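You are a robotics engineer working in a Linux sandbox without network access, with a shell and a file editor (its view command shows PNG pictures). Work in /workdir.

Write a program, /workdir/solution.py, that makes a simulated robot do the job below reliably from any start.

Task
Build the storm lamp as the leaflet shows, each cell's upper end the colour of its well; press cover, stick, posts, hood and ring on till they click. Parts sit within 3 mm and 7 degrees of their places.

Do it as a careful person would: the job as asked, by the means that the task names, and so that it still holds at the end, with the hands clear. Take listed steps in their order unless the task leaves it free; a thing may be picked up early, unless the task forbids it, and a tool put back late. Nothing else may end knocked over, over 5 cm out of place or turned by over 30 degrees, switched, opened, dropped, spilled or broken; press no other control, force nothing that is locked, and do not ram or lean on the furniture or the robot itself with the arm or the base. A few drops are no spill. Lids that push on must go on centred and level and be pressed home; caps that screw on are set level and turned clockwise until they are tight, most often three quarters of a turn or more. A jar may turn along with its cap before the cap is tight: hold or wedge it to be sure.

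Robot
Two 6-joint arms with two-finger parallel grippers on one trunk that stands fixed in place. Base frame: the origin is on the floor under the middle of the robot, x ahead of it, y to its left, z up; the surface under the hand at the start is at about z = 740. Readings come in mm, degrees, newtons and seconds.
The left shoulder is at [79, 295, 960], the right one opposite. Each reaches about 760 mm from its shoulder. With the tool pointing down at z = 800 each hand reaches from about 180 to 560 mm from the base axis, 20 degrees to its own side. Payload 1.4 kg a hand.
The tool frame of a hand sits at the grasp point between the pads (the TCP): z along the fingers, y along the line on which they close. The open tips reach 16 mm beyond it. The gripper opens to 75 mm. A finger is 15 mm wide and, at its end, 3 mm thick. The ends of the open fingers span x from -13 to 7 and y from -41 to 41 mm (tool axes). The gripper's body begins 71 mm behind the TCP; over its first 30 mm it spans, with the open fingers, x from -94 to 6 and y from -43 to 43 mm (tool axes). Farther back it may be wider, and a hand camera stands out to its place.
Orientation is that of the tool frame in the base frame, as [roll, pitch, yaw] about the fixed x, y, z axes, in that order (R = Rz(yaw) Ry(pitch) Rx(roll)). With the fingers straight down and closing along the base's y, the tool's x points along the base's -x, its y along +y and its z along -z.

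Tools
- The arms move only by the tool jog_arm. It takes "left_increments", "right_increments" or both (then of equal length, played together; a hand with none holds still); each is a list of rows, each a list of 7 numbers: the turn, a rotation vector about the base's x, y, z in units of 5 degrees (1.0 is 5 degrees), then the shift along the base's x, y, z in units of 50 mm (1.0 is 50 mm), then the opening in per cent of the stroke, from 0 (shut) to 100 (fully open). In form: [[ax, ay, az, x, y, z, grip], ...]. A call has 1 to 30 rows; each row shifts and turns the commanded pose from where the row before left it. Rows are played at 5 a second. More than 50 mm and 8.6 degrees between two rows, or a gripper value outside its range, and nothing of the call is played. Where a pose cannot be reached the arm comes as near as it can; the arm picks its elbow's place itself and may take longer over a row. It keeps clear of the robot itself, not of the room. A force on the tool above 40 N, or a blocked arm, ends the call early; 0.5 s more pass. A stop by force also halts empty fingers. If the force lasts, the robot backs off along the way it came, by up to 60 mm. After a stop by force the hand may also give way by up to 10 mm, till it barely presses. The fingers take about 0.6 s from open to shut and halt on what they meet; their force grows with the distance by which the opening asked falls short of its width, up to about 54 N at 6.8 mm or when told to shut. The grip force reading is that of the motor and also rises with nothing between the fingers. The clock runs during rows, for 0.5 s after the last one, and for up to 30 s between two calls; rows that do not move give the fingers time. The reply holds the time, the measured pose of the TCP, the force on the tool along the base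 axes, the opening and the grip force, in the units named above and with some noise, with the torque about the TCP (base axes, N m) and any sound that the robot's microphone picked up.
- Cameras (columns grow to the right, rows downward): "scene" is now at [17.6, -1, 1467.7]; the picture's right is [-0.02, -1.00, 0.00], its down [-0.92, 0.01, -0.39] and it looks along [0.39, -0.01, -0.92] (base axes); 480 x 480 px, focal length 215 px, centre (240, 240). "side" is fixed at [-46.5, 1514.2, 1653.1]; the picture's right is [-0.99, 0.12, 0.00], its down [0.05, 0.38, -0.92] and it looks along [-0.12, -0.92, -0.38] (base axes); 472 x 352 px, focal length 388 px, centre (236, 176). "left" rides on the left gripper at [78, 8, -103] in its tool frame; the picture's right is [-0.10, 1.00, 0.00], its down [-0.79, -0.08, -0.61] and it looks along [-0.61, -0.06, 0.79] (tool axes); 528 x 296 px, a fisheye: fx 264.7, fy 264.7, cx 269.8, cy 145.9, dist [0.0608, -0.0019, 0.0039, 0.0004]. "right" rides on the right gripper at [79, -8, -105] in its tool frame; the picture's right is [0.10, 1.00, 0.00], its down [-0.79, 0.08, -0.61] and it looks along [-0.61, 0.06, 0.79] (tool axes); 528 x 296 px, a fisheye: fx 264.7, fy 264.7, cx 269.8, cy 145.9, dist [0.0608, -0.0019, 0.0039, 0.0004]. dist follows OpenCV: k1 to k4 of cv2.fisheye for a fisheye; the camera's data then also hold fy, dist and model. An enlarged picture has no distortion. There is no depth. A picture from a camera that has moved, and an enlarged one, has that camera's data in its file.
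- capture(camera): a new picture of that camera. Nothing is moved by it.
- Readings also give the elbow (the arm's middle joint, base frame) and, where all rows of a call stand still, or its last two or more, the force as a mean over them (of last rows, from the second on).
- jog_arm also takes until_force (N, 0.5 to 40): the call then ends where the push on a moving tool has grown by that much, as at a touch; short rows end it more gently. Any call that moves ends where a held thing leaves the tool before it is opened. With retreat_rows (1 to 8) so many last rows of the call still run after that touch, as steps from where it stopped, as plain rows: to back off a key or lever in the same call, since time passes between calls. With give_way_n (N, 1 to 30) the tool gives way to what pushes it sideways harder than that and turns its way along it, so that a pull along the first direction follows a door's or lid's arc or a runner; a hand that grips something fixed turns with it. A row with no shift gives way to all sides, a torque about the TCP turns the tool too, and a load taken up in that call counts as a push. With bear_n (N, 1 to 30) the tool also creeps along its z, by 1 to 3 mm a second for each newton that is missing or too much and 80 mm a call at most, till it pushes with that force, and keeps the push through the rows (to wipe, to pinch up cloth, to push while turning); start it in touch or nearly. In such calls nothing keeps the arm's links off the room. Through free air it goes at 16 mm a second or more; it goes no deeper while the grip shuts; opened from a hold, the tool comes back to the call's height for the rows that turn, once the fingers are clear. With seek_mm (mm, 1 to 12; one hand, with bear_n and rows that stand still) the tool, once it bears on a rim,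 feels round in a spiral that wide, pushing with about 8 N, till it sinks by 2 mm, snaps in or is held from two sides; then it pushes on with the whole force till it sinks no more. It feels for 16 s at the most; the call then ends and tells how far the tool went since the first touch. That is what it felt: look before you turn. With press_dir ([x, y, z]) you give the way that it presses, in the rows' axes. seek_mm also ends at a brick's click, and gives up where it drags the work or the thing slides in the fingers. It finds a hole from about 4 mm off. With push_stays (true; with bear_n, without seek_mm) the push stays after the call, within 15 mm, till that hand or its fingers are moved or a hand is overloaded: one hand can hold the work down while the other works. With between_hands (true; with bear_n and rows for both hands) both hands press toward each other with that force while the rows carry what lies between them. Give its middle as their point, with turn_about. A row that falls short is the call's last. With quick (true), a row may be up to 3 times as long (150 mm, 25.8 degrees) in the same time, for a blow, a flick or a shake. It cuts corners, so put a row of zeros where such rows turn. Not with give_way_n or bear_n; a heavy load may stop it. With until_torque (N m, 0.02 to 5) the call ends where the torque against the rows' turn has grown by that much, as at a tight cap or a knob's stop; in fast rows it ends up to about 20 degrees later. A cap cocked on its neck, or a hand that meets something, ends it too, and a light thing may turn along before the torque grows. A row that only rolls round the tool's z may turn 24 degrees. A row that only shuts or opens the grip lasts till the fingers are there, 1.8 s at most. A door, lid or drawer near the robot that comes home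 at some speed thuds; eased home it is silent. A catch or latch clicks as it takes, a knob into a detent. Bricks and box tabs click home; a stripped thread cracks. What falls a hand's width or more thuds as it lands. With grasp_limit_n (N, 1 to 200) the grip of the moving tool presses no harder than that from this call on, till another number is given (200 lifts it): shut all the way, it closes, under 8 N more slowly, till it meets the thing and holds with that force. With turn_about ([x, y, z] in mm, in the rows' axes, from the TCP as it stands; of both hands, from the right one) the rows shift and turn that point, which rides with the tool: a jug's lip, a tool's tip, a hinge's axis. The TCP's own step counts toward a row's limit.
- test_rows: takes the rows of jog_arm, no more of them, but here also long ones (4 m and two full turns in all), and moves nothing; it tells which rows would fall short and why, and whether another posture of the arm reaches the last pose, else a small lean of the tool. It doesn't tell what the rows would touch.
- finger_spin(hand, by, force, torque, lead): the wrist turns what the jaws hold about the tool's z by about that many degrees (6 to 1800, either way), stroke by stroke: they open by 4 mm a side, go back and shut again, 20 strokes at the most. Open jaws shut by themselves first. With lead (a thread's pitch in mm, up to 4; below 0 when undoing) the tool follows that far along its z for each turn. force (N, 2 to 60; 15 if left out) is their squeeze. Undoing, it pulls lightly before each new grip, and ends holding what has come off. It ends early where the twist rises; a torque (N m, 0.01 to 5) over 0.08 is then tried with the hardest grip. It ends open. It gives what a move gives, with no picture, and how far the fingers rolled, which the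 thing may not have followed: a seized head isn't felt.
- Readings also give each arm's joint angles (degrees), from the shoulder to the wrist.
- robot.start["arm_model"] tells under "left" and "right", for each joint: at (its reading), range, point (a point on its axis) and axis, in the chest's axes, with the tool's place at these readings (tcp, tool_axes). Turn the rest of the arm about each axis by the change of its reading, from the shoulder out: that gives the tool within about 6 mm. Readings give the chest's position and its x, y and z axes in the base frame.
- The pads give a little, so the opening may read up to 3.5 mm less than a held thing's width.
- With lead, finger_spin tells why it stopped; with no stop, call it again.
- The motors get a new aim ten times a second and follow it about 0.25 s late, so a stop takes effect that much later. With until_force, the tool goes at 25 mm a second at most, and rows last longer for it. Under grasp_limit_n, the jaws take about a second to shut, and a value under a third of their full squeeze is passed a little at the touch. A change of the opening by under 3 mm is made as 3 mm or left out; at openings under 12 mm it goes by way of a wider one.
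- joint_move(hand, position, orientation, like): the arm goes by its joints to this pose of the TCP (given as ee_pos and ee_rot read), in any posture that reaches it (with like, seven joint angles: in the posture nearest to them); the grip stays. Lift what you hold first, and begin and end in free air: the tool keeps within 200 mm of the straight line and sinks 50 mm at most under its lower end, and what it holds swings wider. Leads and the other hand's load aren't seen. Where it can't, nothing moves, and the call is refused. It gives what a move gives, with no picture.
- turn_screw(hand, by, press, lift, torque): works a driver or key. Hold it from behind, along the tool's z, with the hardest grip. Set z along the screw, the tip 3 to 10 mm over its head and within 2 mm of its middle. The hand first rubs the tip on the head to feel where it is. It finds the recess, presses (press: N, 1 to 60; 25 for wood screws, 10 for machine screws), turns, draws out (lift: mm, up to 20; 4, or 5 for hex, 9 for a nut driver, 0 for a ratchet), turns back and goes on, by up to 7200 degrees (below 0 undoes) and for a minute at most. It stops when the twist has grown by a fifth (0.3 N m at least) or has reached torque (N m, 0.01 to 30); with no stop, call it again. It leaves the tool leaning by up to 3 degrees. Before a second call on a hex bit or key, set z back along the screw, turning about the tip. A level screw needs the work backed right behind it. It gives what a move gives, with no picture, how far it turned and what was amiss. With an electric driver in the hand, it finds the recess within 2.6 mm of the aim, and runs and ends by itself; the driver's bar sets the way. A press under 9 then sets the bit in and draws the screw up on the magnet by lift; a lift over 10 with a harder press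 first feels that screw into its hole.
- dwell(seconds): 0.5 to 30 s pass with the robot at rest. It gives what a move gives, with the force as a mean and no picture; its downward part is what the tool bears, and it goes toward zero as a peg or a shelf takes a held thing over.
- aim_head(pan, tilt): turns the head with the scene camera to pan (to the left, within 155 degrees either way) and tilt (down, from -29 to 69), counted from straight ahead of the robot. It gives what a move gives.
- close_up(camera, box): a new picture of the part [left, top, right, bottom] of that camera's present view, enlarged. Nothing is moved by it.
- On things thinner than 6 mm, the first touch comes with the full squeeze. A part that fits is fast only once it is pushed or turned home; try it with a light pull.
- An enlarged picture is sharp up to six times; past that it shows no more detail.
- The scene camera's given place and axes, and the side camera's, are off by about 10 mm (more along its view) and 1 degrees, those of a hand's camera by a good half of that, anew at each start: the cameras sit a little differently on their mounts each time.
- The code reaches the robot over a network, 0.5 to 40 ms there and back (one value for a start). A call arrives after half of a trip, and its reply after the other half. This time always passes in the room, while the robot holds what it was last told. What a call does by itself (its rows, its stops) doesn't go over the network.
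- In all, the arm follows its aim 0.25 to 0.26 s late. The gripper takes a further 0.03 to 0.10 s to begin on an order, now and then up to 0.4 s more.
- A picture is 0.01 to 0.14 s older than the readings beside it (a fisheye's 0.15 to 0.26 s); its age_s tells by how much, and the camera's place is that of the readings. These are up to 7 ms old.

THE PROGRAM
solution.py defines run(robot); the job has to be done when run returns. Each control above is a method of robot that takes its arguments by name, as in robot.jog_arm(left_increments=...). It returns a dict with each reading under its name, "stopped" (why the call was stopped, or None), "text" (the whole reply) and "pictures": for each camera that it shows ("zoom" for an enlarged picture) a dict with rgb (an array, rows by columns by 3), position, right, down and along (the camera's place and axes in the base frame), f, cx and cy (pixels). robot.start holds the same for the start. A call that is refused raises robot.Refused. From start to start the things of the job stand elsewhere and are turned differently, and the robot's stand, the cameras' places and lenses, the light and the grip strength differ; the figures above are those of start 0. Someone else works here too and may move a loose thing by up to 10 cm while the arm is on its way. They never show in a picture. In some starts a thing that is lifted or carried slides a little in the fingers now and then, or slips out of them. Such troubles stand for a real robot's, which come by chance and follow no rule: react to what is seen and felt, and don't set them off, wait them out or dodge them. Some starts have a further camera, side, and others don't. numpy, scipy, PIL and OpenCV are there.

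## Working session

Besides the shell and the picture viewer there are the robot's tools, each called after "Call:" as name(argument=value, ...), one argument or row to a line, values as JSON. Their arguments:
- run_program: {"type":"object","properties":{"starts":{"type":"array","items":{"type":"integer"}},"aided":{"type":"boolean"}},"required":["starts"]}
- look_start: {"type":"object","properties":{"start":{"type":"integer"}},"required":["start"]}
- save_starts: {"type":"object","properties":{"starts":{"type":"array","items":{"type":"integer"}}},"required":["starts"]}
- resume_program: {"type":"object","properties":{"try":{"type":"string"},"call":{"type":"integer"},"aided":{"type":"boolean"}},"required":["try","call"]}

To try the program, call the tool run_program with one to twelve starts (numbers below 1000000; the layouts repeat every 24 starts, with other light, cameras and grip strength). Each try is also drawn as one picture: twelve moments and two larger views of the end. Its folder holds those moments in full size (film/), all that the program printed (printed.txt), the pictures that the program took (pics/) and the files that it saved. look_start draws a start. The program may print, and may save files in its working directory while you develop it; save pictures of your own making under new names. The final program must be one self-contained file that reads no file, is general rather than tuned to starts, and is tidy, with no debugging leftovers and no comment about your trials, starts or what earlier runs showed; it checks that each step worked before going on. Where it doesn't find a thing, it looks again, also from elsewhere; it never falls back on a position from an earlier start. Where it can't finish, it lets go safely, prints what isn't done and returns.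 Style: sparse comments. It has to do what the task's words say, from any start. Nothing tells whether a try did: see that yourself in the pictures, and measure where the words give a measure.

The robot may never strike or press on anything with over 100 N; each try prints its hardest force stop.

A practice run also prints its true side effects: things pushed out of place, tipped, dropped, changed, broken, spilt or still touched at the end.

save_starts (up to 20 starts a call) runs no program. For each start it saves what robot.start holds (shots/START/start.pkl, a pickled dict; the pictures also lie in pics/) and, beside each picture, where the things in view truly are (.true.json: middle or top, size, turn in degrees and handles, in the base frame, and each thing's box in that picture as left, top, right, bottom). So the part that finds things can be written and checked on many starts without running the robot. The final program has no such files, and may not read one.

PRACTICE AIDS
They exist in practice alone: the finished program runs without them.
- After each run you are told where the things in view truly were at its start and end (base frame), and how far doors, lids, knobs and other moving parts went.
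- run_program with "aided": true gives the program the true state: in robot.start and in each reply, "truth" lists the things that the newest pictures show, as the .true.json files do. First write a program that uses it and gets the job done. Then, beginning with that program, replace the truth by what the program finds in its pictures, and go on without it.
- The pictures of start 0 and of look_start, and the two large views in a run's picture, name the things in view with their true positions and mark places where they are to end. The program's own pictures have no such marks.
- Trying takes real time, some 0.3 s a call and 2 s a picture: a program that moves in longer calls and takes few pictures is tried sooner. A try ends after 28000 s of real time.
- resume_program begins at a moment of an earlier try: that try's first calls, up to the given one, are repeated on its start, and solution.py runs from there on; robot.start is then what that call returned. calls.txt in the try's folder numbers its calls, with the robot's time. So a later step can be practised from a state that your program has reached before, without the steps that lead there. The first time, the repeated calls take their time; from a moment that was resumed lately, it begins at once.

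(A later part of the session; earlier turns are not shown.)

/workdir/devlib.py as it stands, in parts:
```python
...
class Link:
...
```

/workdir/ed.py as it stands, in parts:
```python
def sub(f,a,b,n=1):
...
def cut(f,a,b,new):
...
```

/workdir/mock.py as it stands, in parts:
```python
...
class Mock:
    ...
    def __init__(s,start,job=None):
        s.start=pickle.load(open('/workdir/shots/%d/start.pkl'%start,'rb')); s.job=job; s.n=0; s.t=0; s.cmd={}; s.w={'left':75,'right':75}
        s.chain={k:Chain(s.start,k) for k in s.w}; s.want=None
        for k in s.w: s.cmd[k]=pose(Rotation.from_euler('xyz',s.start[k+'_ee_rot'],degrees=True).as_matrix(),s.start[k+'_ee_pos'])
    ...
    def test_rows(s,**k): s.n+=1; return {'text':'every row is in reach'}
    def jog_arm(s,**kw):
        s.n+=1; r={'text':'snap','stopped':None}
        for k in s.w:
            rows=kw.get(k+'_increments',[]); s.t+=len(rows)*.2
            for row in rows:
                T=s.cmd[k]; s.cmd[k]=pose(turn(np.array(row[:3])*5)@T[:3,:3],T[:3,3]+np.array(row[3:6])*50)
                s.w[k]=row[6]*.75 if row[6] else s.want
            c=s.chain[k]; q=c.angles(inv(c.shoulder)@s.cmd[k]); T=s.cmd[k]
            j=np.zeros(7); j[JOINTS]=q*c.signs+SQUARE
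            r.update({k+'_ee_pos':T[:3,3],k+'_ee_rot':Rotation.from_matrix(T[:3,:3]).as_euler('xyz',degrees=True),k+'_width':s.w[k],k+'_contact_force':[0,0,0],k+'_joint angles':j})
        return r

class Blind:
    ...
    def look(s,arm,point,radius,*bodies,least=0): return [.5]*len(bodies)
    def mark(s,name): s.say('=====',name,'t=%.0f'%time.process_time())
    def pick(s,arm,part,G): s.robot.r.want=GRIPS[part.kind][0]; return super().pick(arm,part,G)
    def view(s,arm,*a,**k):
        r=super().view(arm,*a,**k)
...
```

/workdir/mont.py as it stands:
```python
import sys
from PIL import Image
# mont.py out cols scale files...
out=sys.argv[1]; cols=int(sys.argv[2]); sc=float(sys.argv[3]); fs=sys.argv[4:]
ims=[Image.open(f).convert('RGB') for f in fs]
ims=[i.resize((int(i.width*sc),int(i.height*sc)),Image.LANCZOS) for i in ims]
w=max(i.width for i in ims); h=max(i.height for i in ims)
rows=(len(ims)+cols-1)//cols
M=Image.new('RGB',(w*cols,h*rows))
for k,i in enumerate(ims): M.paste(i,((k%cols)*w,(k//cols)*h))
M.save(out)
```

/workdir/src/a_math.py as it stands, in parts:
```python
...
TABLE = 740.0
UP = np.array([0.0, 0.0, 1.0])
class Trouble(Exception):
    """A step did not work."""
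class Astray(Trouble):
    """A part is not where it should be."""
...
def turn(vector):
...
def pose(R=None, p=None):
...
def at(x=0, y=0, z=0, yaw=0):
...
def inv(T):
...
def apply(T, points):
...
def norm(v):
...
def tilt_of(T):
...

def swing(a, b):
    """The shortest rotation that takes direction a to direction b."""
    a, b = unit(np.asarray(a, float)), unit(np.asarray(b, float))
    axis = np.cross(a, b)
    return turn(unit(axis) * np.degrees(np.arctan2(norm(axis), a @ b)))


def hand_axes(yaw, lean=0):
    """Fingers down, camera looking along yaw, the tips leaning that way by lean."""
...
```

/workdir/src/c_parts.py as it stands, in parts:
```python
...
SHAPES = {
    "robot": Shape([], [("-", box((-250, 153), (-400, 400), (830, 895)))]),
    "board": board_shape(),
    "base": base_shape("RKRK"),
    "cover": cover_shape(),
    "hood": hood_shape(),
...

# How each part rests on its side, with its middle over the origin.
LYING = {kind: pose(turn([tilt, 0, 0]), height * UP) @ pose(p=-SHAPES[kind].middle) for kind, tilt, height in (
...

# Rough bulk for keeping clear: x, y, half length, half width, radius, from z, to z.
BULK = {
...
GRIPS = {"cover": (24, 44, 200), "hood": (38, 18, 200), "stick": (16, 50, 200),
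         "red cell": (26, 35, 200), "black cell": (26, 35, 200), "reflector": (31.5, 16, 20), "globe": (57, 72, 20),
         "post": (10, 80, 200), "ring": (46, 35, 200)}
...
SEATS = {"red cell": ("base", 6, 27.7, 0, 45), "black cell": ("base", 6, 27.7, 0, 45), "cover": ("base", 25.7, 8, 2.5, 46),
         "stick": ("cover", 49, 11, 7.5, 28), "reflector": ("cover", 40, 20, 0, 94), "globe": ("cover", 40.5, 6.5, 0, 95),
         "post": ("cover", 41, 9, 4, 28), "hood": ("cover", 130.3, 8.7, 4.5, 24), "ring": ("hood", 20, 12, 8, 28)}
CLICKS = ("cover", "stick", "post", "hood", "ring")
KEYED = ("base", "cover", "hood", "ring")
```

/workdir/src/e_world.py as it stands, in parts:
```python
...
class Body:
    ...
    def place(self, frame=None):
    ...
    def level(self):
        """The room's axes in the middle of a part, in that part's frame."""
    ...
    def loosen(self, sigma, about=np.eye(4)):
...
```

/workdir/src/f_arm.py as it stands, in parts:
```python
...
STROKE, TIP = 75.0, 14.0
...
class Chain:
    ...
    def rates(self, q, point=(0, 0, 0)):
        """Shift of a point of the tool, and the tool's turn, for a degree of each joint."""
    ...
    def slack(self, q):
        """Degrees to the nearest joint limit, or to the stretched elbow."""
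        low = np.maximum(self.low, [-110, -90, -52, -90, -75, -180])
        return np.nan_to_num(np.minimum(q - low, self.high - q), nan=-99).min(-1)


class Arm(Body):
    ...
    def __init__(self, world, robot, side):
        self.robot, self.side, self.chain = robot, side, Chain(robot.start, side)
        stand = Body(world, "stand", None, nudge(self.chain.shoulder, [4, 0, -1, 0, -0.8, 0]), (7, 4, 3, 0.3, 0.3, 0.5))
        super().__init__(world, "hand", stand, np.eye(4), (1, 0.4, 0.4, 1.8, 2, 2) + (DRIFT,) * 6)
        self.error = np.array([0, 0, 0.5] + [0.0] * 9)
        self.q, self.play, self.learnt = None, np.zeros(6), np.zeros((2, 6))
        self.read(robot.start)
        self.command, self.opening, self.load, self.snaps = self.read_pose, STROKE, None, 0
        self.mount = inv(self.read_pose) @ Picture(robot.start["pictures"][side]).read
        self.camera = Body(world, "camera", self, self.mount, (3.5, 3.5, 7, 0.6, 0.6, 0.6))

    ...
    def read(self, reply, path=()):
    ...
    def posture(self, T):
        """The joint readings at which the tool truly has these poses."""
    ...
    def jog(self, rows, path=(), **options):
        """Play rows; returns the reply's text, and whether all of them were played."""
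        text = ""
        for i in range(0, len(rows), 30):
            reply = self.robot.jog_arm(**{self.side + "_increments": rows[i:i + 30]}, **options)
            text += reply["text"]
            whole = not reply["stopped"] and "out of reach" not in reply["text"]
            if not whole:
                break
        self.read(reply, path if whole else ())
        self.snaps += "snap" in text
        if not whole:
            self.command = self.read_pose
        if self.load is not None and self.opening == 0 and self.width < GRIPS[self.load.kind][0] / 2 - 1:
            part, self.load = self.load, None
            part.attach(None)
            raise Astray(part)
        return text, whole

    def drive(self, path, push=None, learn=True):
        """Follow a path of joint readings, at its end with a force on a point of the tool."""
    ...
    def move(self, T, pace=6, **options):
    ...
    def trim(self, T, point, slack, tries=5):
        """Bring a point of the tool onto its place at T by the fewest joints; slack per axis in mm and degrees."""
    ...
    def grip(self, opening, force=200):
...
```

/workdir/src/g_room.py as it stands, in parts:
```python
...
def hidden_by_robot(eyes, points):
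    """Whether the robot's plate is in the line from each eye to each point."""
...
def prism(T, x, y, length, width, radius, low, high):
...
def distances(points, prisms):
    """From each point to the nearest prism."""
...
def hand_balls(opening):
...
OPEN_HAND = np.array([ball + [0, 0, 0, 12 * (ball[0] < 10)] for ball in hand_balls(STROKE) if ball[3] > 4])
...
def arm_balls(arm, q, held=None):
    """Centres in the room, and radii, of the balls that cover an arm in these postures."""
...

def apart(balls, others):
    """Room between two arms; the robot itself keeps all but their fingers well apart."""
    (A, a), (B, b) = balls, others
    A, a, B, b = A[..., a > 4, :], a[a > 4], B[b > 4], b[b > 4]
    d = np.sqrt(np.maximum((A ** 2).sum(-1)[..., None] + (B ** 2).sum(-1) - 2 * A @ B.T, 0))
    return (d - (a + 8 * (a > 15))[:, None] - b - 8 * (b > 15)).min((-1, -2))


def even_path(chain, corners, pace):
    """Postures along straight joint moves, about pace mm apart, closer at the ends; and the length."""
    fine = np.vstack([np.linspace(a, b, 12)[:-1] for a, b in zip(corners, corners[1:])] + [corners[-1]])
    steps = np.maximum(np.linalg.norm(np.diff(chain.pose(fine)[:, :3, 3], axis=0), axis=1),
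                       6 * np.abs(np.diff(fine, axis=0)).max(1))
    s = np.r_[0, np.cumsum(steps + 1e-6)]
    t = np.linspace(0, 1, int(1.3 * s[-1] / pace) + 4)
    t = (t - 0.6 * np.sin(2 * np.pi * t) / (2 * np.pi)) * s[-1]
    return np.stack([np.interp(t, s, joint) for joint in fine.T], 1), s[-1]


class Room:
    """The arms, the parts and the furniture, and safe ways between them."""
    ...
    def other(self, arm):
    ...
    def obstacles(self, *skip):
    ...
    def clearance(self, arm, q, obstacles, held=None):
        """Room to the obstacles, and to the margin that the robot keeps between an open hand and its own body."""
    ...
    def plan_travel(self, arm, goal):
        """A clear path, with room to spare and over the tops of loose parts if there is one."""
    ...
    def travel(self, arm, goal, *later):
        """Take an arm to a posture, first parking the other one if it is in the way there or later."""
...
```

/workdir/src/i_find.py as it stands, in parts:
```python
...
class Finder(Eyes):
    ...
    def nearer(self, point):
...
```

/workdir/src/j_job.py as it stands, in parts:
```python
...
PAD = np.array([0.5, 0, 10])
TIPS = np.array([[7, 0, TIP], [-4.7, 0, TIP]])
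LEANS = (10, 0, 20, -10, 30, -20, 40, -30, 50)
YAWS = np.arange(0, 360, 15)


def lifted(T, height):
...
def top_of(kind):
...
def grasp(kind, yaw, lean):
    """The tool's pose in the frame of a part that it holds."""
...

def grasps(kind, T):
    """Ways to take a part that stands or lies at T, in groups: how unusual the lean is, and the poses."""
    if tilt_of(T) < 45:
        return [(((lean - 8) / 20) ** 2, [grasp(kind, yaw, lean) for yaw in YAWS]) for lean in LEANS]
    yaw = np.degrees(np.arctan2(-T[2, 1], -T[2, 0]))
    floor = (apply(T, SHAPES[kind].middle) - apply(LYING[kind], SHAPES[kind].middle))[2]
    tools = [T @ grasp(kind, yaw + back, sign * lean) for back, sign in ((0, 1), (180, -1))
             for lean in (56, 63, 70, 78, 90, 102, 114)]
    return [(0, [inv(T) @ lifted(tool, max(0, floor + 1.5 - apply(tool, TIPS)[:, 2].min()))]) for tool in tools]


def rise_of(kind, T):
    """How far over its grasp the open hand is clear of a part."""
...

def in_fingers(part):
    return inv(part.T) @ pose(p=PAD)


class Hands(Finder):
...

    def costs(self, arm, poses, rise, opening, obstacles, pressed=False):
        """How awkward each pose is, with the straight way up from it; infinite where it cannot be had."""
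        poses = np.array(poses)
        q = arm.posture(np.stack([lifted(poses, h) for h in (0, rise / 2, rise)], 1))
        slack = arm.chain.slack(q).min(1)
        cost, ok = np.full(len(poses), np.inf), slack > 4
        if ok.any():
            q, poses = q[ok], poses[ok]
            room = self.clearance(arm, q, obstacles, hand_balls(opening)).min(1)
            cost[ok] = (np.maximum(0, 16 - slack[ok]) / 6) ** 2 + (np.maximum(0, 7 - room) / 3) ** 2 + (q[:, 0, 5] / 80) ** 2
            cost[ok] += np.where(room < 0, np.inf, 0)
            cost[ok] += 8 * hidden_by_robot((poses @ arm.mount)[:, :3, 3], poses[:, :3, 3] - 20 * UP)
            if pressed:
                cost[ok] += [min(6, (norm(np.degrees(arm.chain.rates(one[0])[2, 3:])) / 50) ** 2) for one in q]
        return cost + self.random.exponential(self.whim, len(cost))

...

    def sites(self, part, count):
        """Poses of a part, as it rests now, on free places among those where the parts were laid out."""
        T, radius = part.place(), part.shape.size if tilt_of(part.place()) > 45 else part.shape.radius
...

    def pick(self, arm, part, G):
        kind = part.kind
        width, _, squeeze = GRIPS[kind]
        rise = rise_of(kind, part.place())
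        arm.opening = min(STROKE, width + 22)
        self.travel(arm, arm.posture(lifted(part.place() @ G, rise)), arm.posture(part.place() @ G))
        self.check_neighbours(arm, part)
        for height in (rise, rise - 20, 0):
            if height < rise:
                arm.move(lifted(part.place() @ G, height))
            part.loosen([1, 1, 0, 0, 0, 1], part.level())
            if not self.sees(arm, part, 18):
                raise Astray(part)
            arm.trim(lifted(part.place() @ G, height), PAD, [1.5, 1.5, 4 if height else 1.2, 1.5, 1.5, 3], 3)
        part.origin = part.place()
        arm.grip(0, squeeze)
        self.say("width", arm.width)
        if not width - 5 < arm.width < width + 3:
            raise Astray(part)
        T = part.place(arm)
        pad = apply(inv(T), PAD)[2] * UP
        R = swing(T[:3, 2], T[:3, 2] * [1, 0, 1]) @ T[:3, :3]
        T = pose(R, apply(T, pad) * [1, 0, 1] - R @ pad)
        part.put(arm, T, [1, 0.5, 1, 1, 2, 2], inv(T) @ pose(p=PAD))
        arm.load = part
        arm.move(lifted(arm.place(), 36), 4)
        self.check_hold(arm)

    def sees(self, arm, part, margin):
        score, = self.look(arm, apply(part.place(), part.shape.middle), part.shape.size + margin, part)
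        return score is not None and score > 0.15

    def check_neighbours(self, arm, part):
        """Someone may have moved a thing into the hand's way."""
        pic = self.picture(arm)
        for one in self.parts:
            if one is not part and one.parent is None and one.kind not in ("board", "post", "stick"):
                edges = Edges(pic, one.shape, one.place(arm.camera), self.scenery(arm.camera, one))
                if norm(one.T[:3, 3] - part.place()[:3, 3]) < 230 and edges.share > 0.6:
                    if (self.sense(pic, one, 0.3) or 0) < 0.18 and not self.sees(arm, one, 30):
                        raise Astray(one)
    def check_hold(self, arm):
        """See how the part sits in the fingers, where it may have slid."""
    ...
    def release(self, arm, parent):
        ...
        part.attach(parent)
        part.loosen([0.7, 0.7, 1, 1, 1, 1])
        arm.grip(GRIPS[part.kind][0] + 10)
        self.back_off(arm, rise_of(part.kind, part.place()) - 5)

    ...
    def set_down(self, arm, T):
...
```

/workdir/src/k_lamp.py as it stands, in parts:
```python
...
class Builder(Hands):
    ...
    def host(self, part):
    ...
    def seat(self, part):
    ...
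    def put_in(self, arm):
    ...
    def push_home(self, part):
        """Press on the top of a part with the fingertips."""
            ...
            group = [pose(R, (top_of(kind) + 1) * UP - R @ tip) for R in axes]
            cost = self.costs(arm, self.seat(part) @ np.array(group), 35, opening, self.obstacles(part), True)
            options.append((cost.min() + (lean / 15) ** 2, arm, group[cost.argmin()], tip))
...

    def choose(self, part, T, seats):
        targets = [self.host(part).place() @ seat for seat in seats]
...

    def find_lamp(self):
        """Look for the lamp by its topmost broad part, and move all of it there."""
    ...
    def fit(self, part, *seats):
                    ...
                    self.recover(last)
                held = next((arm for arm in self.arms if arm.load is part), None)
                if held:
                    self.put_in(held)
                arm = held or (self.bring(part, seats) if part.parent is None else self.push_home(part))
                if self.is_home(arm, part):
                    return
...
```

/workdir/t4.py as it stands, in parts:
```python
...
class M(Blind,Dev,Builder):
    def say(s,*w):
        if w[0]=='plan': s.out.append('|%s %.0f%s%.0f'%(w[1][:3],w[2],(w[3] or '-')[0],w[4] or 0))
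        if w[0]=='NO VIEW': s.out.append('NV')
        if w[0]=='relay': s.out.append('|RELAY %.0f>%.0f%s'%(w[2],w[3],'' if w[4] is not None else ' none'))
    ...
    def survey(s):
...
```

View /workdir/pics/a.png

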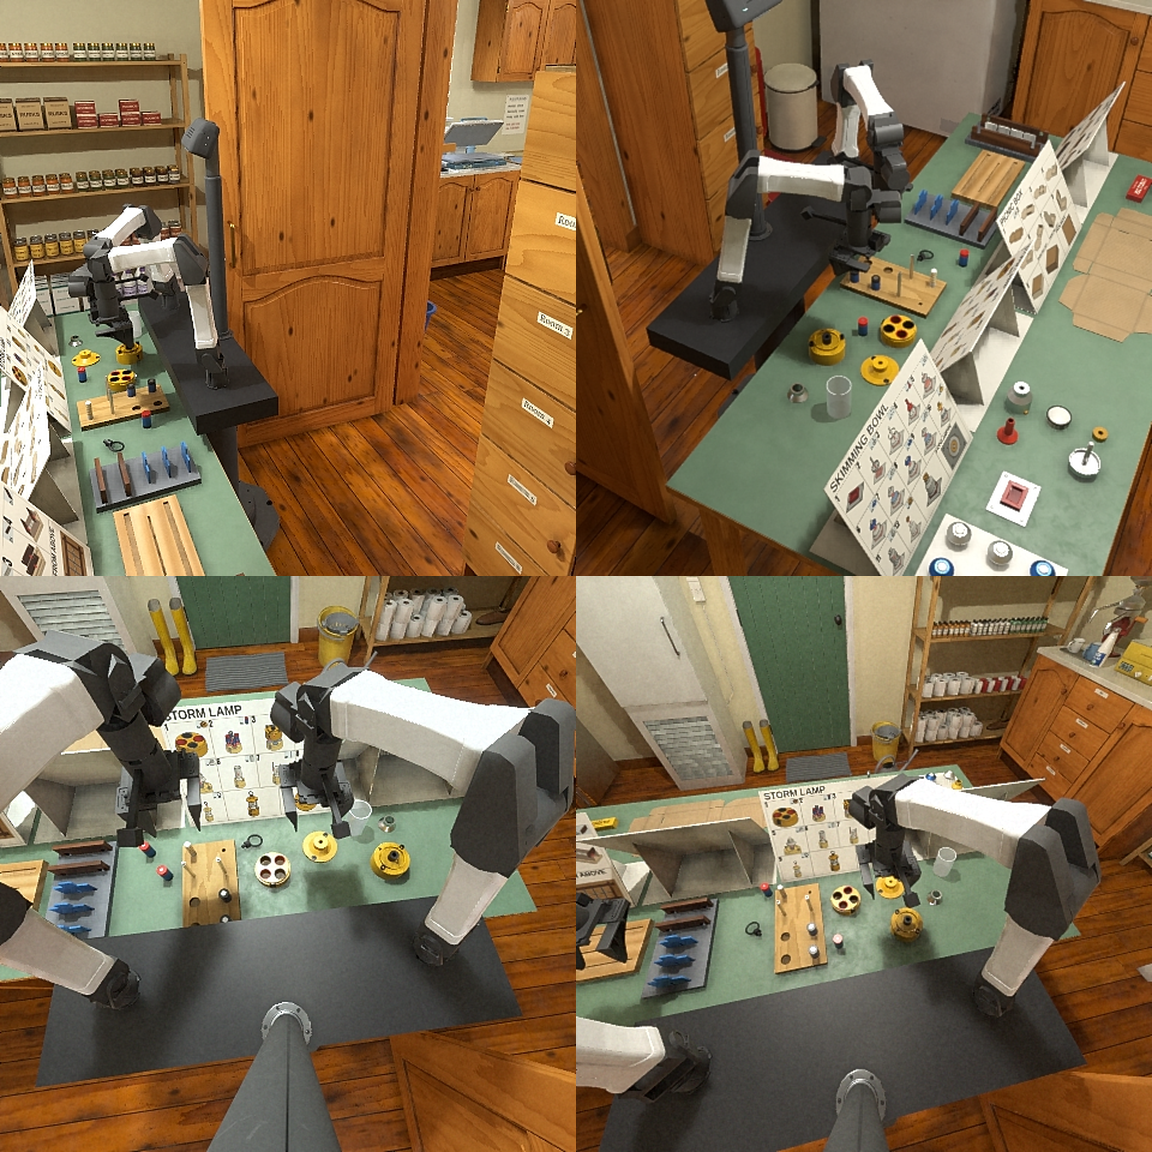

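```bash
cd /workdir && cat > t8.py <<'E'
from t4 import *
for st,kind,xy in ((7,'red cell',(469,272)),(1,'reflector',(416,-373)),(20,'globe',(476,-385)),(9,'red cell',(408,319))):
    j=M(Link(Mock(st))); j.st=st; j.out=[]; j.survey()
    p=min(j.get(kind),key=lambda p:norm(p.T[:2,3]-xy)); a=j.nearer(xy); ob=j.obstacles(p); print('==',st,kind)
    for (u,g),lean in zip(grasps(kind,p.T),LEANS):
        if lean<20: continue
        P=p.T@np.array(g); rise=rise_of(kind,p.T)
        q=a.posture(np.stack([lifted(P,h) for h in (0,rise/2,rise)],1)); sl=a.chain.slack(q).min(1)
        c,r=arm_balls(a,np.nan_to_num(q),hand_balls(GRIPS[kind][0]+22))
        D=np.array([(distances(c,[o])-r).min((1,2)) for o in ob])
        room=np.where(sl>4,D.min(0),-99); i=room.argmax()
        print(lean,'ok',(sl>4).sum(),'best room %.0f'%room[i],'obst',D[:,i].argmin(),'q',q[i,0].round(),'own %.0f'%j.clearance(a,q[i],ob[:1],hand_balls(40)).min())
E
OMP_NUM_THREADS=1 python t8.py; python - <<'E'
import pickle
s=pickle.load(open('/workdir/shots/0/start.pkl','rb')); print(s['arm_model']['left']['range'])
E
```

```text
== 7 red cell
20 ok 15 best room -51 obst 4 q [ -4.  33.  18. -70.   3.  10.] own 38
30 ok 12 best room -25 obst 4 q [ -7.  28.  28. -83.  14.  25.] own 38
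40 ok 7 best room -19 obst 4 q [-14.  31.  25. -76.  36.  59.] own 38
50 ok 5 best room -9 obst 26 q [-18.  32.  30. -85.  46.  60.] own 29
== 1 reflector
20 ok 15 best room -36 obst 5 q [-12.  28.  32. -79.   4.  12.] own 18
30 ok 9 best room -26 obst 7 q [-19.  28.  32. -75.  27.  60.] own 19
40 ok 6 best room -38 obst 5 q [  1.  30.  32. -74. -39. -71.] own 19
50 ok 4 best room -31 obst 5 q [  5.  32.  34. -78. -49. -75.] own 10
== 20 globe
20 ok 15 best room -24 obst 5 q [-12.  31.  10. -61.   4.  11.] own 74
30 ok 14 best room -3 obst 5 q [-13.  25.  24. -78.   6.  11.] own 74
40 ok 9 best room -8 obst 5 q [-20.  25.  26. -80.  29.  41.] own 75
50 ok 6 best room -12 obst 5 q [  1.  26.  29. -84. -43. -51.] own 65
== 9 red cell
20 ok 15 best room -32 obst 4 q [  3.  22.  35. -77.   1.   4.] own 37
30 ok 10 best room -10 obst 4 q [ -2.  19.  42. -86.  18.  35.] own 37
40 ok 6 best room -21 obst 4 q [-10.  25.  35. -71.  39.  73.] own 38
50 ok 5 best room -10 obst 4 q [-15.  27.  37. -74.  49.  77.] own 29
[[-148.0, 173.0], [-88.0, 118.0], [0.0, 0.0], [2.0, 175.0], [-88.0, 88.0], [2.0, 178.0], [-118.0, 118.0]]
```

```bash
cd /workdir && grep -l leaflet shots/*/pics/*.true.json | wc -l; python - <<'E'
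import json,glob
seen=set()
for f in glob.glob('/workdir/shots/*/pics/*.true.json'):
    for t in json.load(open(f))['things']:
        if 'leaflet' in t['name']: seen.add((t['name'],tuple(t['centre']),tuple(t['size']),t['yaw']))
for s in sorted(seen): print(s)
E
python mont.py pics/a.png 2 1.0 $(ls runs/025_start31/ov/*.jpg | head -8) 2>/dev/null; ls runs/025_start31 | head; ls shots/7/pics
```

```text
40
('storm lamp leaflet', (574.0, 2.0, 873.0), (420.0, 193.0, 265.0), -90.0)
('storm lamp leaflet', (624.0, -48.0, 873.0), (420.0, 193.0, 265.0), -90.0)
calls.txt
ck_first_12.pkl
film
film.png
fits
log.txt
ov
pics
printed.txt
solution.py
000_left.json
000_left.png
000_left.true.json
000_right.json
000_right.png
000_right.true.json
000_scene.json
000_scene.png
000_scene.true.json
000_side.json
000_side.png
000_side.true.json
```

```bash
cd /workdir && cat > solution.py <<'E'
import sys; sys.path.insert(0,'/workdir')
from devlib import *
def run(robot):
    j=Room(Link(robot)); a=j.arms[0]
    for base in ([0,-10,-10,0,0,0],[-10,20,10,0,30,60],[-10,10,0,0,-40,-80]):
        out=[]
        for q4 in (-90,-105,-120,-135,-150,-165):
            g=np.array(base,float); g[3]=q4
            path=np.linspace(a.q,g,25)[1:]
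            rows=a.rows(path)[0]
            t=robot.test_rows(left_increments=rows[:30])['text']
            out.append((q4,len(rows),'ok' if 'every row' in t else t[:150]))
        print(base,out)
    for q4 in (-60,-90,-110,-125,-100,-60):
        g=np.array([0,0,0,q4,10,20.]); a.drive(np.linspace(a.q,g,12)[1:]); print(q4,(a.q-g).round(2),a.force)
E
```

```text
(no output)
```

Call:
run_program(
  starts=[0],
)

```text
start 0: the program ran to its end; ended at 22 s after 24 calls; force stops 0; side effects: none; picture: runs/026_start0/film.png
truly, at the start (base frame, mm): lamp base middle [274.0, 5.0, 757.0], turned 101.0 degrees; lamp cell middle [433.0, -7.0, 765.0], turned -90.0 degrees; lamp cell middle [361.0, 38.0, 765.0], turned 112.0 degrees; lamp cell middle [215.0, 120.0, 770.0], turned 90.0 degrees; lamp cell middle [280.0, 120.0, 770.0], turned 90.0 degrees; reflector middle [318.0, -307.0, 753.0], turned 77.0 degrees; clear globe middle [406.0, -291.0, 784.0], turned -83.0 degrees; cell cover middle [221.0, -185.0, 770.0], turned -137.0 degrees; light stick middle [415.0, 200.0, 781.0], turned -90.0 degrees; guard post middle [350.0, 200.0, 798.0], turned -90.0 degrees; guard post middle [350.0, 120.0, 798.0], turned -90.0 degrees; lamp hood middle [391.0, -139.0, 756.0], turned -43.0 degrees; carrying ring middle [230.0, 290.0, 748.0], turned 51.0 degrees; lamp parts board middle [315.0, 160.0, 749.0], turned -90.0 degrees; cross divider middle [314.0, 485.0, 782.0], turned -90.0 degrees; cross divider middle [262.0, 485.0, 782.0], turned -90.0 degrees
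truly, at the end (base frame, mm): lamp base middle [274.0, 5.0, 757.0], turned 101.0 degrees; lamp cell middle [433.0, -7.0, 765.0], turned -90.0 degrees; lamp cell middle [361.0, 38.0, 765.0], turned 112.0 degrees; lamp cell middle [215.0, 120.0, 770.0], turned 90.0 degrees; lamp cell middle [280.0, 120.0, 770.0], turned 90.0 degrees; reflector middle [318.0, -307.0, 753.0], turned 77.0 degrees; clear globe middle [406.0, -291.0, 784.0], turned -83.0 degrees; cell cover middle [221.0, -185.0, 770.0], turned -137.0 degrees; light stick middle [415.0, 200.0, 781.0], turned -90.0 degrees; guard post middle [350.0, 200.0, 798.0], turned -90.0 degrees; guard post middle [350.0, 120.0, 798.0], turned -90.0 degrees; lamp hood middle [391.0, -139.0, 756.0], turned -43.0 degrees; carrying ring middle [230.0, 290.0, 748.0], turned 51.0 degrees; picnic box leaflet middle [576.0, 439.0, 873.0], turned 90.0 degrees; lamp parts board middle [315.0, 160.0, 749.0], turned -90.0 degrees; storm lamp leaflet middle [574.0, 2.0, 873.0], turned -90.0 degrees
[0, -10, -10, 0, 0, 0] [(-90, 24, 'ok'), (-105, 24, 'ok'), (-120, 24, 'ok'), (-135, 24, 'ok'), (-150, 24, 'ok'), (-165, 24, 'ok')]
[-10, 20, 10, 0, 30, 60] [(-90, 24, 'ok'), (-105, 24, 'ok'), (-120, 24, 'ok'), (-135, 24, 'ok'), (-150, 24, 'ok'), (-165, 24, 'ok')]
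[-10, 10, 0, 0, -40, -80] [(-90, 24, 'ok'), (-105, 24, 'ok'), (-120, 24, 'ok'), (-135, 26, 'ok'), (-150, 34, 'ok'), (-165, 41, 'ok')]
-60 [ 0.03 -0.   -0.23  0.08 -0.29  0.1 ] [-0.1 -0.9 -0.4]
-90 [ 0.08 -0.    0.35  0.07 -0.08 -0.2 ] [ 0.2 -0.1 -0.4]
-110 [-0.03 -0.02  0.23 -0.18  0.19  0.2 ] [-1.  -0.2 -0.9]
-125 [-0.02  0.01 -0.23 -0.11 -0.11 -0.1 ] [ 1.3 -0.3  0.2]
-100 [-0.12 -0.06  0.24 -0.37  0.4   0.1 ] [ 0.6 -0.8  0. ]
-60 [ 0.17  0.09 -0.22  0.19 -0.27  0.09] [ 0.9 -0.7  0.2]
```

```bash
cd /workdir && python - <<'E'
from ed import *
sub('f_arm.py','[-110, -90, -52, -90, -75, -180]','[-110, -90, -52, -135, -75, -180]')
sub('f_arm.py','self.command, self.opening, self.load, self.snaps = self.read_pose, STROKE, None, 0',
 'self.command, self.opening, self.snaps = self.read_pose, STROKE, 0\n        self.load, self.span = None, 0')
sub('f_arm.py','self.width < GRIPS[self.load.kind][0] / 2 - 1','self.width < self.span / 2 - 1')
cut('c_parts.py','# How each part rests on its side','# Rough bulk','''# Parts on their side: the tilt, the height of the middle, the width at the grip and its place along the part.
SIDES = {"red cell": (90, 13, 26, 13), "black cell": (90, 13, 26, 13), "stick": (90, 8, 16, 26), "post": (90, 5, 10, 47),
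         "globe": (90, 28.5, 57, 30), "ring": (100.6, 8.4, 20, 17.5)}
LYING = {kind: pose(turn([tilt, 0, 0]), height * UP) @ pose(p=-SHAPES[kind].middle) for kind, (tilt, height, *_) in SIDES.items()}

''')
cut('g_room.py','def apart(','def even_path','''def apart(balls, others, least=4):
    """Room between two arms; the robot itself keeps all but their fingers well apart."""
    (A, a), (B, b) = balls, others
    A, a, B, b = A[..., a > least, :], a[a > least], B[b > least], b[b > least]
    d = np.sqrt(np.maximum((A ** 2).sum(-1)[..., None] + (B ** 2).sum(-1) - 2 * A @ B.T, 0))
    return (d - (a + 8 * (a > 15))[:, None] - b - 8 * (b > 15)).min((-1, -2))


''')
cut('j_job.py','def grasps(','def in_fingers','''def grasps(kind, yaws=YAWS):
    """Ways to hold an upright part, in groups: how unusual the lean is, and the poses."""
    if kind == "ring":
        return [(((lean - 8) / 20) ** 2 + (tilt / 20) ** 2,
                 [lifted(pose(turn([0, tilt, 0])), 42) @ lifted(grasp(kind, yaw, lean), -42) for yaw in (90, 270)])
                for lean in LEANS for tilt in (0, -15, 15, -30, 30)]
    return [(((lean - 8) / 20) ** 2, [grasp(kind, yaw, lean) for yaw in yaws]) for lean in LEANS]


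def side_grasps(kind, T):
    """Ways to take a part that lies at T by its lower half: how unusual each is, and the pose."""
    _, height, width, along = SIDES[kind]
    floor, heading = apply(T, SHAPES[kind].middle)[2] - height, np.degrees(np.arctan2(T[1, 2], T[0, 2]))
    corners = np.vstack([TIPS + [0, s * (width / 2 + SIDE_GAP / 2 + 3), 0] for s in (-1, 1)])
    for yaw, lean, roll in itertools.product((0, 180), LEANS, (0, -8, 8, -16, 16, -24, 24)):
        R = turn([0, 0, heading]) @ turn([roll, 0, 0]) @ hand_axes(yaw, lean)
        tool = pose(R, apply(T, along * UP) - R @ (PAD - 4 * UP))
        lift = max(0, floor + 1.5 - apply(tool, corners)[:, 2].min())
        short = max(0, lift / -R[2, 2] - 4)
        if short < 2.6:
            yield ((lean - 8) / 25) ** 2 + (roll / 12) ** 2 + short ** 2, inv(T) @ tool @ at(z=lift / R[2, 2])


def lies(T):
    return tilt_of(T) > 45


def rise_of(kind, T):
    """How far over its grasp the open hand is clear of a part."""
    return SIDES[kind][2] / 2 + 32 if lies(T) else top_of(kind) - GRIPS[kind][1] + 25


def hand_at(G, opening):
    balls = hand_balls(opening)
    return apply(G, balls[:, :3]), balls[:, 3]


''')
sub('j_job.py','YAWS = np.arange(0, 360, 15)','YAWS = np.arange(0, 360, 15)\nGAP, SIDE_GAP = 22, 14')
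cut('j_job.py','    def costs(','    def sites','''    def costs(self, arm, poses, way, opening, obstacles, pressed=False):
        """How awkward each pose is, with the straight way out from it; infinite where it cannot be had."""
        poses = np.array(poses)
        line = np.stack([poses] * 3, 1)
        line[..., :3, 3] += np.linspace(0, 1, 3)[:, None] * way[..., None, :]
        q = arm.posture(line)
        slack = arm.chain.slack(q).min(1)
        cost, ok = np.full(len(poses), np.inf), slack > 4
        if ok.any():
            q, poses = q[ok], poses[ok]
            room = self.clearance(arm, q, obstacles, hand_balls(opening)).min(1)
            cost[ok] = (np.maximum(0, 16 - slack[ok]) / 6) ** 2 + (np.maximum(0, 7 - room) / 3) ** 2 + (q[:, 0, 5] / 80) ** 2
            cost[ok] += np.where(room < -0.5, np.inf, 0)
            cost[ok] += 8 * hidden_by_robot((poses @ arm.mount)[:, :3, 3], poses[:, :3, 3] - 20 * UP)
            if pressed:
                cost[ok] += [min(6, (norm(np.degrees(arm.chain.rates(one[0])[2, 3:])) / 50) ** 2) for one in q]
        return cost + self.random.exponential(self.whim, len(cost))

    def plan(self, part, T, targets, high, pressed=False):
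        """The best way to take an upright part from T to one of the targets: cost, arm, grasp, which target."""
        kind, best, obstacles = part.kind, (np.inf, None, None, None), self.obstacles(part)
        width = GRIPS[kind][0]
        for arm, (unusual, group) in itertools.product(self.arms, grasps(kind)):
            take = unusual + self.costs(arm, T @ np.array(group), rise_of(kind, T) * UP, min(STROKE, width + GAP), obstacles)
            usable = np.flatnonzero(take < best[0]) if kind in KEYED else [take.argmin()] * int(take.min() < best[0])
            pairs = list(itertools.product(usable, range(len(targets))))
            if pairs:
                total = take[[i for i, _ in pairs]] + self.costs(arm, [targets[j] @ group[i] for i, j in pairs], high * UP,
                                                                 width + 6, obstacles, pressed)
                if total.min() < best[0]:
                    i, j = pairs[total.argmin()]
                    best = total.min(), arm, group[i], j
        return best

    def deliveries(self, arm, part, targets, high, pressed):
        """The grasps in which an arm can bring a part that it is handed to a target: cost, grasp, which target."""
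        ways = []
        for unusual, group in grasps(part.kind, (90, 270)):
            for G in group:
                cost = self.costs(arm, np.array(targets) @ G, high * UP, GRIPS[part.kind][0] + 6, self.obstacles(part), pressed)
                ways.append((unusual + cost.min(), G, cost.argmin()))
        return sorted([way for way in ways if way[0] < np.inf], key=lambda way: way[0])[:30]

    def beside(self, kind, held, deliveries):
        """The best of the deliveries that leaves room for a hand that holds the part from the side."""
        giver, width, best = hand_at(held, SIDES[kind][2] + 8), GRIPS[kind][0], (np.inf, None, None)
        for cost, G, which in deliveries:
            if cost < best[0]:
                room = min(apart(hand_at(G, opening), giver, 0) for opening in (width, width + GAP))
                cost += (max(0, 12 - room) / 3) ** 2 if room > 3 else np.inf
                best = min(best, (cost, G, which), key=lambda way: way[0])
        return best

    def plan_lying(self, part, *job):
        """The arm and the grasp in which to lift a lying part for the other hand."""
        kind, T, best = part.kind, part.place(), (np.inf, None, None)
        unusual, group = zip(*side_grasps(kind, T))
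        for arm in self.arms:
            deliveries = self.deliveries(self.other(arm), part, *job)
            costs = unusual + self.costs(arm, T @ np.array(group), rise_of(kind, T) * UP, SIDES[kind][2] + SIDE_GAP,
                                         self.obstacles(part)[1:] + [prism(at(), 500, 0, 1500, 1500, 0, 500, TABLE - 5)])
            for i in np.argsort(costs)[:25]:
                if costs[i] < best[0]:
                    best = min(best, (costs[i] + self.beside(kind, group[i], deliveries)[0], arm, group[i]), key=lambda way: way[0])
        return best

    def meetings(self, giver, G):
        """Poses of a held part at which the other hand can take it in the grasp G, best first."""
        part, taker, n = giver.load, self.other(giver), 6000
        T = np.tile(np.eye(4), (n, 1, 1))
        T[:, :3, :3] = Rotation.from_quat(self.random.normal(size=(n, 4))).as_matrix()
        T[:, :3, 3] = self.random.uniform([230, -150, 850], [480, 150, 1100], (n, 3))
        q = np.stack([giver.posture(T @ inv(part.T)), taker.posture(T @ G)], 1)
        ok = np.minimum(giver.chain.slack(q[:, 0]), taker.chain.slack(q[:, 1])) > 15
        T, q, obstacles = T[ok], q[ok], self.obstacles()
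        cost = (self.costs(giver, T @ inv(part.T), -60 * (T @ inv(part.T))[:, :3, 2], giver.span + 10, obstacles)
                + self.costs(taker, T @ G, 70 * T[:, :3, 2], STROKE, obstacles) + ((q[..., 3:5] - [-60, 0]) ** 2).sum((1, 2)) / 3000)
        for arm, postures in zip((giver, taker), np.swapaxes(q, 0, 1)):
            cost += (np.maximum(0, 35 - self.clearance(arm, postures, obstacles)) / 10) ** 2
        self.say("meetings", len(cost), np.sort(cost)[:3], q[cost.argmin()].ravel().round(), T[cost.argmin(), :3, 3])
        return [T[i] for i in np.argsort(cost)[:40] if cost[i] < np.inf
                and apart(arm_balls(giver, q[i, 0], OPEN_HAND[-14:]), arm_balls(taker, q[i, 1], OPEN_HAND[-14:]), 30) > 0]

''')
cut('j_job.py','    def pick(','    def sees','''    def pick(self, arm, part, G):
        kind, part.sideways = part.kind, lies(part.place())
        width, rise = SIDES[kind][2] if part.sideways else GRIPS[kind][0], rise_of(kind, part.place())
        arm.opening = min(STROKE, width + (SIDE_GAP if part.sideways else GAP))
        self.travel(arm, arm.posture(lifted(part.place() @ G, rise)), arm.posture(part.place() @ G))
        self.check_neighbours(arm, part)
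        for height in (rise, rise - 20, 0):
            if height < rise:
                arm.move(lifted(part.place() @ G, height), learn=height > 0)
            part.loosen([1, 1, 0, 0, 0, 1], part.level())
            if not self.sees(arm, part, 18):
                raise Astray(part)
            arm.trim(lifted(part.place() @ G, height), PAD, [1.5, 1.5, 4 if height else 1.2, 1.5, 1.5, 3], 3)
        part.origin = part.place()
        if not self.close_on(arm, part, width):
            raise Astray(part)
        arm.move(lifted(arm.place(), 36), 4)
        self.check_hold(arm)

    def close_on(self, arm, part, width):
        """Shut the fingers; where they hold the part, it has been drawn to their middle."""
        arm.grip(0, GRIPS[part.kind][2])
        self.say("width", arm.width)
        if not width - 5 < arm.width < width + 3:
            return False
        T = part.place(arm)
        pad = apply(inv(T), PAD)[2] * UP
        R = T[:3, :3] if width == GRIPS["ring"][0] else swing(T[:3, 2], T[:3, 2] * [1, 0, 1]) @ T[:3, :3]
        T = pose(R, apply(T, pad) * [1, 0, 1] - R @ pad)
        part.put(arm, T, [1, 0.5, 1, 1, 2, 2], inv(T) @ pose(p=PAD))
        arm.load, arm.span = part, width
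        return True

    def hand_over(self, giver, G):
        """Pass a part that is held from the side to the other hand, which takes it by its top."""
        part, taker, width = giver.load, self.other(giver), GRIPS[giver.load.kind][0]
        rise = rise_of(part.kind, at())
        for T in self.meetings(giver, G)[:4]:
            self.travel(giver, giver.posture(T @ inv(part.T)))
            self.check_hold(giver)
            taker.opening = min(STROKE, width + GAP)
            path = self.plan_travel(taker, taker.posture(part.place() @ lifted(G, rise)))
            if path is not None:
                break
        else:
            raise Trouble("the hands cannot meet")
        taker.drive(path)
        try:
            for height in (rise, rise - 25, 0):
                if height < rise:
                    taker.move(part.place() @ lifted(G, height), 4)
                for eye in (giver, taker):
                    self.look(eye, apply(part.place(), part.shape.middle), part.shape.size + 25, part, self.other(eye), least=0.2)
                taker.trim(part.place() @ lifted(G, height), PAD, [1.5, 1.5, 1.5, 2, 2, 2], 3)
            if not self.close_on(taker, part, width):
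                raise Trouble("the %s was not handed over" % part.kind)
        except Trouble:
            taker.grip(width + GAP)
            taker.move(part.place() @ lifted(G, rise), 4)
            raise
        giver.load, part.sideways = None, False
        giver.grip(giver.span + 8)
        giver.move(giver.place() @ at(z=-55), 4)
        self.check_hold(taker)

''')
sub('j_job.py','arm.grip(GRIPS[part.kind][0] + 10)','arm.grip(arm.span + 10)')
cut('k_lamp.py','    def choose(','    def find_lamp','''    def delivery(self, part, seats):
        return [self.host(part).place() @ seat for seat in seats], SEATS[part.kind][4], part.kind in CLICKS

    def relay(self, part, job, direct):
        """Set an upright part down elsewhere if it goes in more easily from there."""
        ways = sorted(((self.plan(part, site, *job)[0], site) for site in self.sites(part, 20)), key=lambda way: way[0])
        best = direct - 8, None
        for second, site in ways:
            targets = [site] if part.kind in KEYED else [site @ at(yaw=yaw) for yaw in YAWS]
            first, arm, G, which = self.plan(part, part.place(), targets, 36) if second < best[0] else (np.inf,) * 4
            if first / 2 + second < best[0]:
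                best = first / 2 + second, (arm, G, targets[which])
        self.say("relay", part.kind, direct, best[0], best[1] and best[1][2][:3, 3])
        if best[1]:
            arm, G, site = best[1]
            self.pick(arm, part, G)
            self.set_down(arm, site)

    def bring(self, part, seats):
        """Take a part up, unless it is in hand, and put it into one of its seats."""
        if part.kind not in KEYED:
            seats = [seat @ at(yaw=yaw) for seat in seats for yaw in YAWS]
        job, part.clicked, part.pushed = self.delivery(part, seats), False, False
        if part.parent is None:
            if lies(part.place()):
                cost, arm, G = self.plan_lying(part, *job)
            else:
                cost = self.plan(part, part.place(), *job)[0]
                if cost > 18 and part.kind not in ("post", "stick", "ring"):
                    self.relay(part, job, cost)
                cost, arm, G, which = self.plan(part, part.place(), *job)
                part.seat = seats[which or 0]
            self.say("plan", part.kind, cost, arm and arm.side, arm and np.degrees(np.arccos(-(part.place() @ G)[2, 2])))
            if arm is None:
                raise Trouble("the %s cannot be brought to its place" % part.kind)
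            self.pick(arm, part, G)
        arm = part.parent
        if part.sideways:
            cost, G, which = self.beside(part.kind, inv(part.T), self.deliveries(self.other(arm), part, *job))
            self.say("plan", "pass", cost, self.other(arm).side, G is not None and np.degrees(np.arccos(-G[2, 2])))
            if G is None:
                raise Trouble("the other hand cannot take the %s" % part.kind)
            self.hand_over(arm, G)
            arm, part.seat = part.parent, seats[which]
        self.put_in(arm)
        return arm

''')
sub('k_lamp.py','''                held = next((arm for arm in self.arms if arm.load is part), None)
                if held:
                    self.put_in(held)
                arm = held or (self.bring(part, seats) if part.parent is None else self.push_home(part))
''','''                arm = self.push_home(part) if part.parent is self.host(part) else self.bring(part, seats)
''')
sub('k_lamp.py','self.seat(part) @ np.array(group), 35, opening','self.seat(part) @ np.array(group), 35 * UP, opening')
import re
for f in ('i_find.py','j_job.py'):
    s=open('src/'+f).read()
    s=s.replace('def lies(T):\n    return tilt_of(T) > 45\n\n\n','')
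    s=re.sub(r'tilt_of\(([\w.]+(?:\(\))?)\) > 45',r'lies(\1)',s); open('src/'+f,'w').write(s)
sub('a_math.py','def swing(','def lies(T):\n    return tilt_of(T) > 45\n\n\ndef swing(')
s=open('mock.py').read()
s=s.replace("    def pick(s,arm,part,G): s.robot.r.want=GRIPS[part.kind][0]; return super().pick(arm,part,G)\n","    def close_on(s,arm,part,w): s.robot.r.want[arm.side]=w; return super().close_on(arm,part,w)\n").replace("s.want=None","s.want={}").replace("else s.want","else s.want[k]")
open('mock.py','w').write(s)
s=open('t4.py').read()
s=s.replace("        if w[0]=='NO VIEW'","        if w[0]=='meetings': s.out.append('M%d %s %s %s'%(w[1],w[2][:1].round(),w[3].astype(int),w[4].astype(int)))\n        if w[0]=='NO VIEW'").replace("if w[0]=='plan': s.out","if w[0]=='plan' and (w[2]>6 or w[1] in('ring','pass')): s.out")
open('t4.py','w').write(s)
E
(OMP_NUM_THREADS=1 python t4.py 0 1 2 3 4 5 6 7 8 9 10 11 > /tmp/a.txt 2>&1 &
OMP_NUM_THREADS=1 python t4.py 12 13 14 15 16 17 18 19 20 21 22 23 > /tmp/b.txt 2>&1; wait); cat /tmp/a.txt /tmp/b.txt | tr -s ' ' | cut -c1-260
```

```text
0 [273. 5.] |cov 6l10 |sti 6l40 |rin 11l13 |pas 8r20 M49 [1.] [-66 0 -5 -34 -9 -52 57 -59 54 -75 7 32] [ 237 -45 1074] 26s
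1 [303. -6.] |rin 10l19 |pas 1r20 M7 [3.] [ -25 -8 25 -44 -39 81 69 -24 51 -103 -15 41] [ 293 48 1026] 42s
2 [290. 2.] |rin inf-0 [the ring cannot be brought t] |rin 9l16 |pas 1r20 M6 [5.] [ -23 14 20 -82 -51 99 36 -16 44 -102 17 34] [ 412 -10 1022] 24s
3 [ 277. -161.] |rin 3l21 |pas 2r20 M25 [2.] [-15 17 14 -50 -54 71 57 -1 27 -84 -13 37] [388 47 984] 12s
4 [299. -9.] |sti 6l40 |rin 8l31 |pas 6r40 M18 [2.] [-40 5 10 -44 -41 94 64 -44 46 -70 -14 25] [ 269 -58 1040] 39s
5 [502. -60.] |pos 7l40 |rin 4l10 |pas 4r30 M8 [4.] [-14 -4 53 -50 -59 99 56 -8 43 -95 25 6] [230 91 936] 9s
6 [ 390. -110.] |rin 1l0 |pas 1r10 M16 [3.] [ -17 17 -5 -47 -49 67 50 -8 39 -114 -9 48] [ 436 36 1074] 12s
7 [428. -65.] |rin 2l0 |pas 1r20 M7 [3.] [ -43 -15 29 -60 -30 94 82 -50 66 -105 -32 41] [ 248 -19 1065] 31s
8 [349. -56.] |rin 2l13 |pas 1r20 M16 [3.] [-36 12 28 -61 -53 102 56 -35 52 -75 -4 4] [264 -36 956] 34s
9 [311. -8.] |rin 2l20 |pas 1r20 M8 [3.] [-29 -13 22 -58 -50 -25 30 -4 20 -72 66 23] [ 293 48 1066] 36s
10 [422. -94.] |rin 13l19 |pas 8r25 M39 [1.] [-48 -30 34 -54 -16 -60 54 -22 41 -92 20 20] [ 275 72 1038] 20s
11 [359. -52.] |rin inf-0 [the ring cannot be brought t] |rin inf-0 [the ring cannot be brought t] |rin inf-0 [the ring cannot be brought t] [x] [x] [x] [x] [x] 13s
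12 [435. -48.] |rin 3l21 |pas 2r20 M19 [2.] [-16 0 28 -50 -41 85 56 -7 38 -98 -1 20] [344 78 979] 21s
13 [403. -92.] |rin 3l40 |pas 1r10 M4 [5.] [ -47 21 23 -119 -32 -40 -8 8 31 -55 61 -72] [ 394 -130 974] 14s
14 [490. -60.] |pos 7l40 |rin inf-0 [the ring cannot be brought t] |rin inf-0 [the ring cannot be brought t] |rin inf-0 [the ring cannot be brought t] [x] [x] [x] [x] [x] 20s
15 [368. -66.] |rin inf-0 [the ring cannot be brought t] |rin inf-0 [the ring cannot be brought t] |rin inf-0 [the ring cannot be brought t] [x] [x] [x] [x] [x] 13s
16 [ 384. -112.] |rin 8l31 |pas 6r33 M10 [3.] [ -29 1 16 -39 -29 101 57 -22 50 -104 -9 20] [ 326 28 1005] 40s
17 [543. -42.] |sti 8l40 |pos 8r40 |pos 7l30 |rin 17l41 |pas 10r50 M10 [3.] [-14 -19 39 -55 -46 97 62 -12 30 -87 -1 29] [ 308 80 1036] 12s
18 [292. 17.] |red 8l50 |rin 1r20 |pas 1l20 M6 [3.] [ 22 5 10 -72 59 75 -30 -8 28 -96 -36 -52] [ 443 -23 1090] 36s
19 [449. -57.] |sti 6l40 |pos 6r40 |rin 12l31 |pas 6r30 M16 [2.] [-26 -10 25 -36 -45 87 74 -17 23 -62 -19 19] [ 256 36 1042] 28s
20 [414. -40.] |red 6l50 |rin 2l20 |pas 1r20 M7 [3.] [-44 24 1 -83 -52 -60 1 -33 58 -92 55 51] [ 382 -143 1003] 33s
21 [319. -6.] |rin 8l31 |pas 6r30 M21 [2.] [-32 -11 31 -38 -32 100 65 -26 49 -91 1 18] [245 46 984] 21s
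22 [377. 7.] |rin 8l31 |pas 7r30 M17 [2.] [-34 17 13 -57 -50 82 64 -26 43 -71 -26 25] [314 -62 987] 18s
23 [535. -53.] |sti 8l40 |pos 7r40 |rin 11l0 |pas 10r40 M10 [3.] [ -70 -47 47 -68 19 -47 49 -21 52 -118 51 52] [ 240 91 1070] 14s
```

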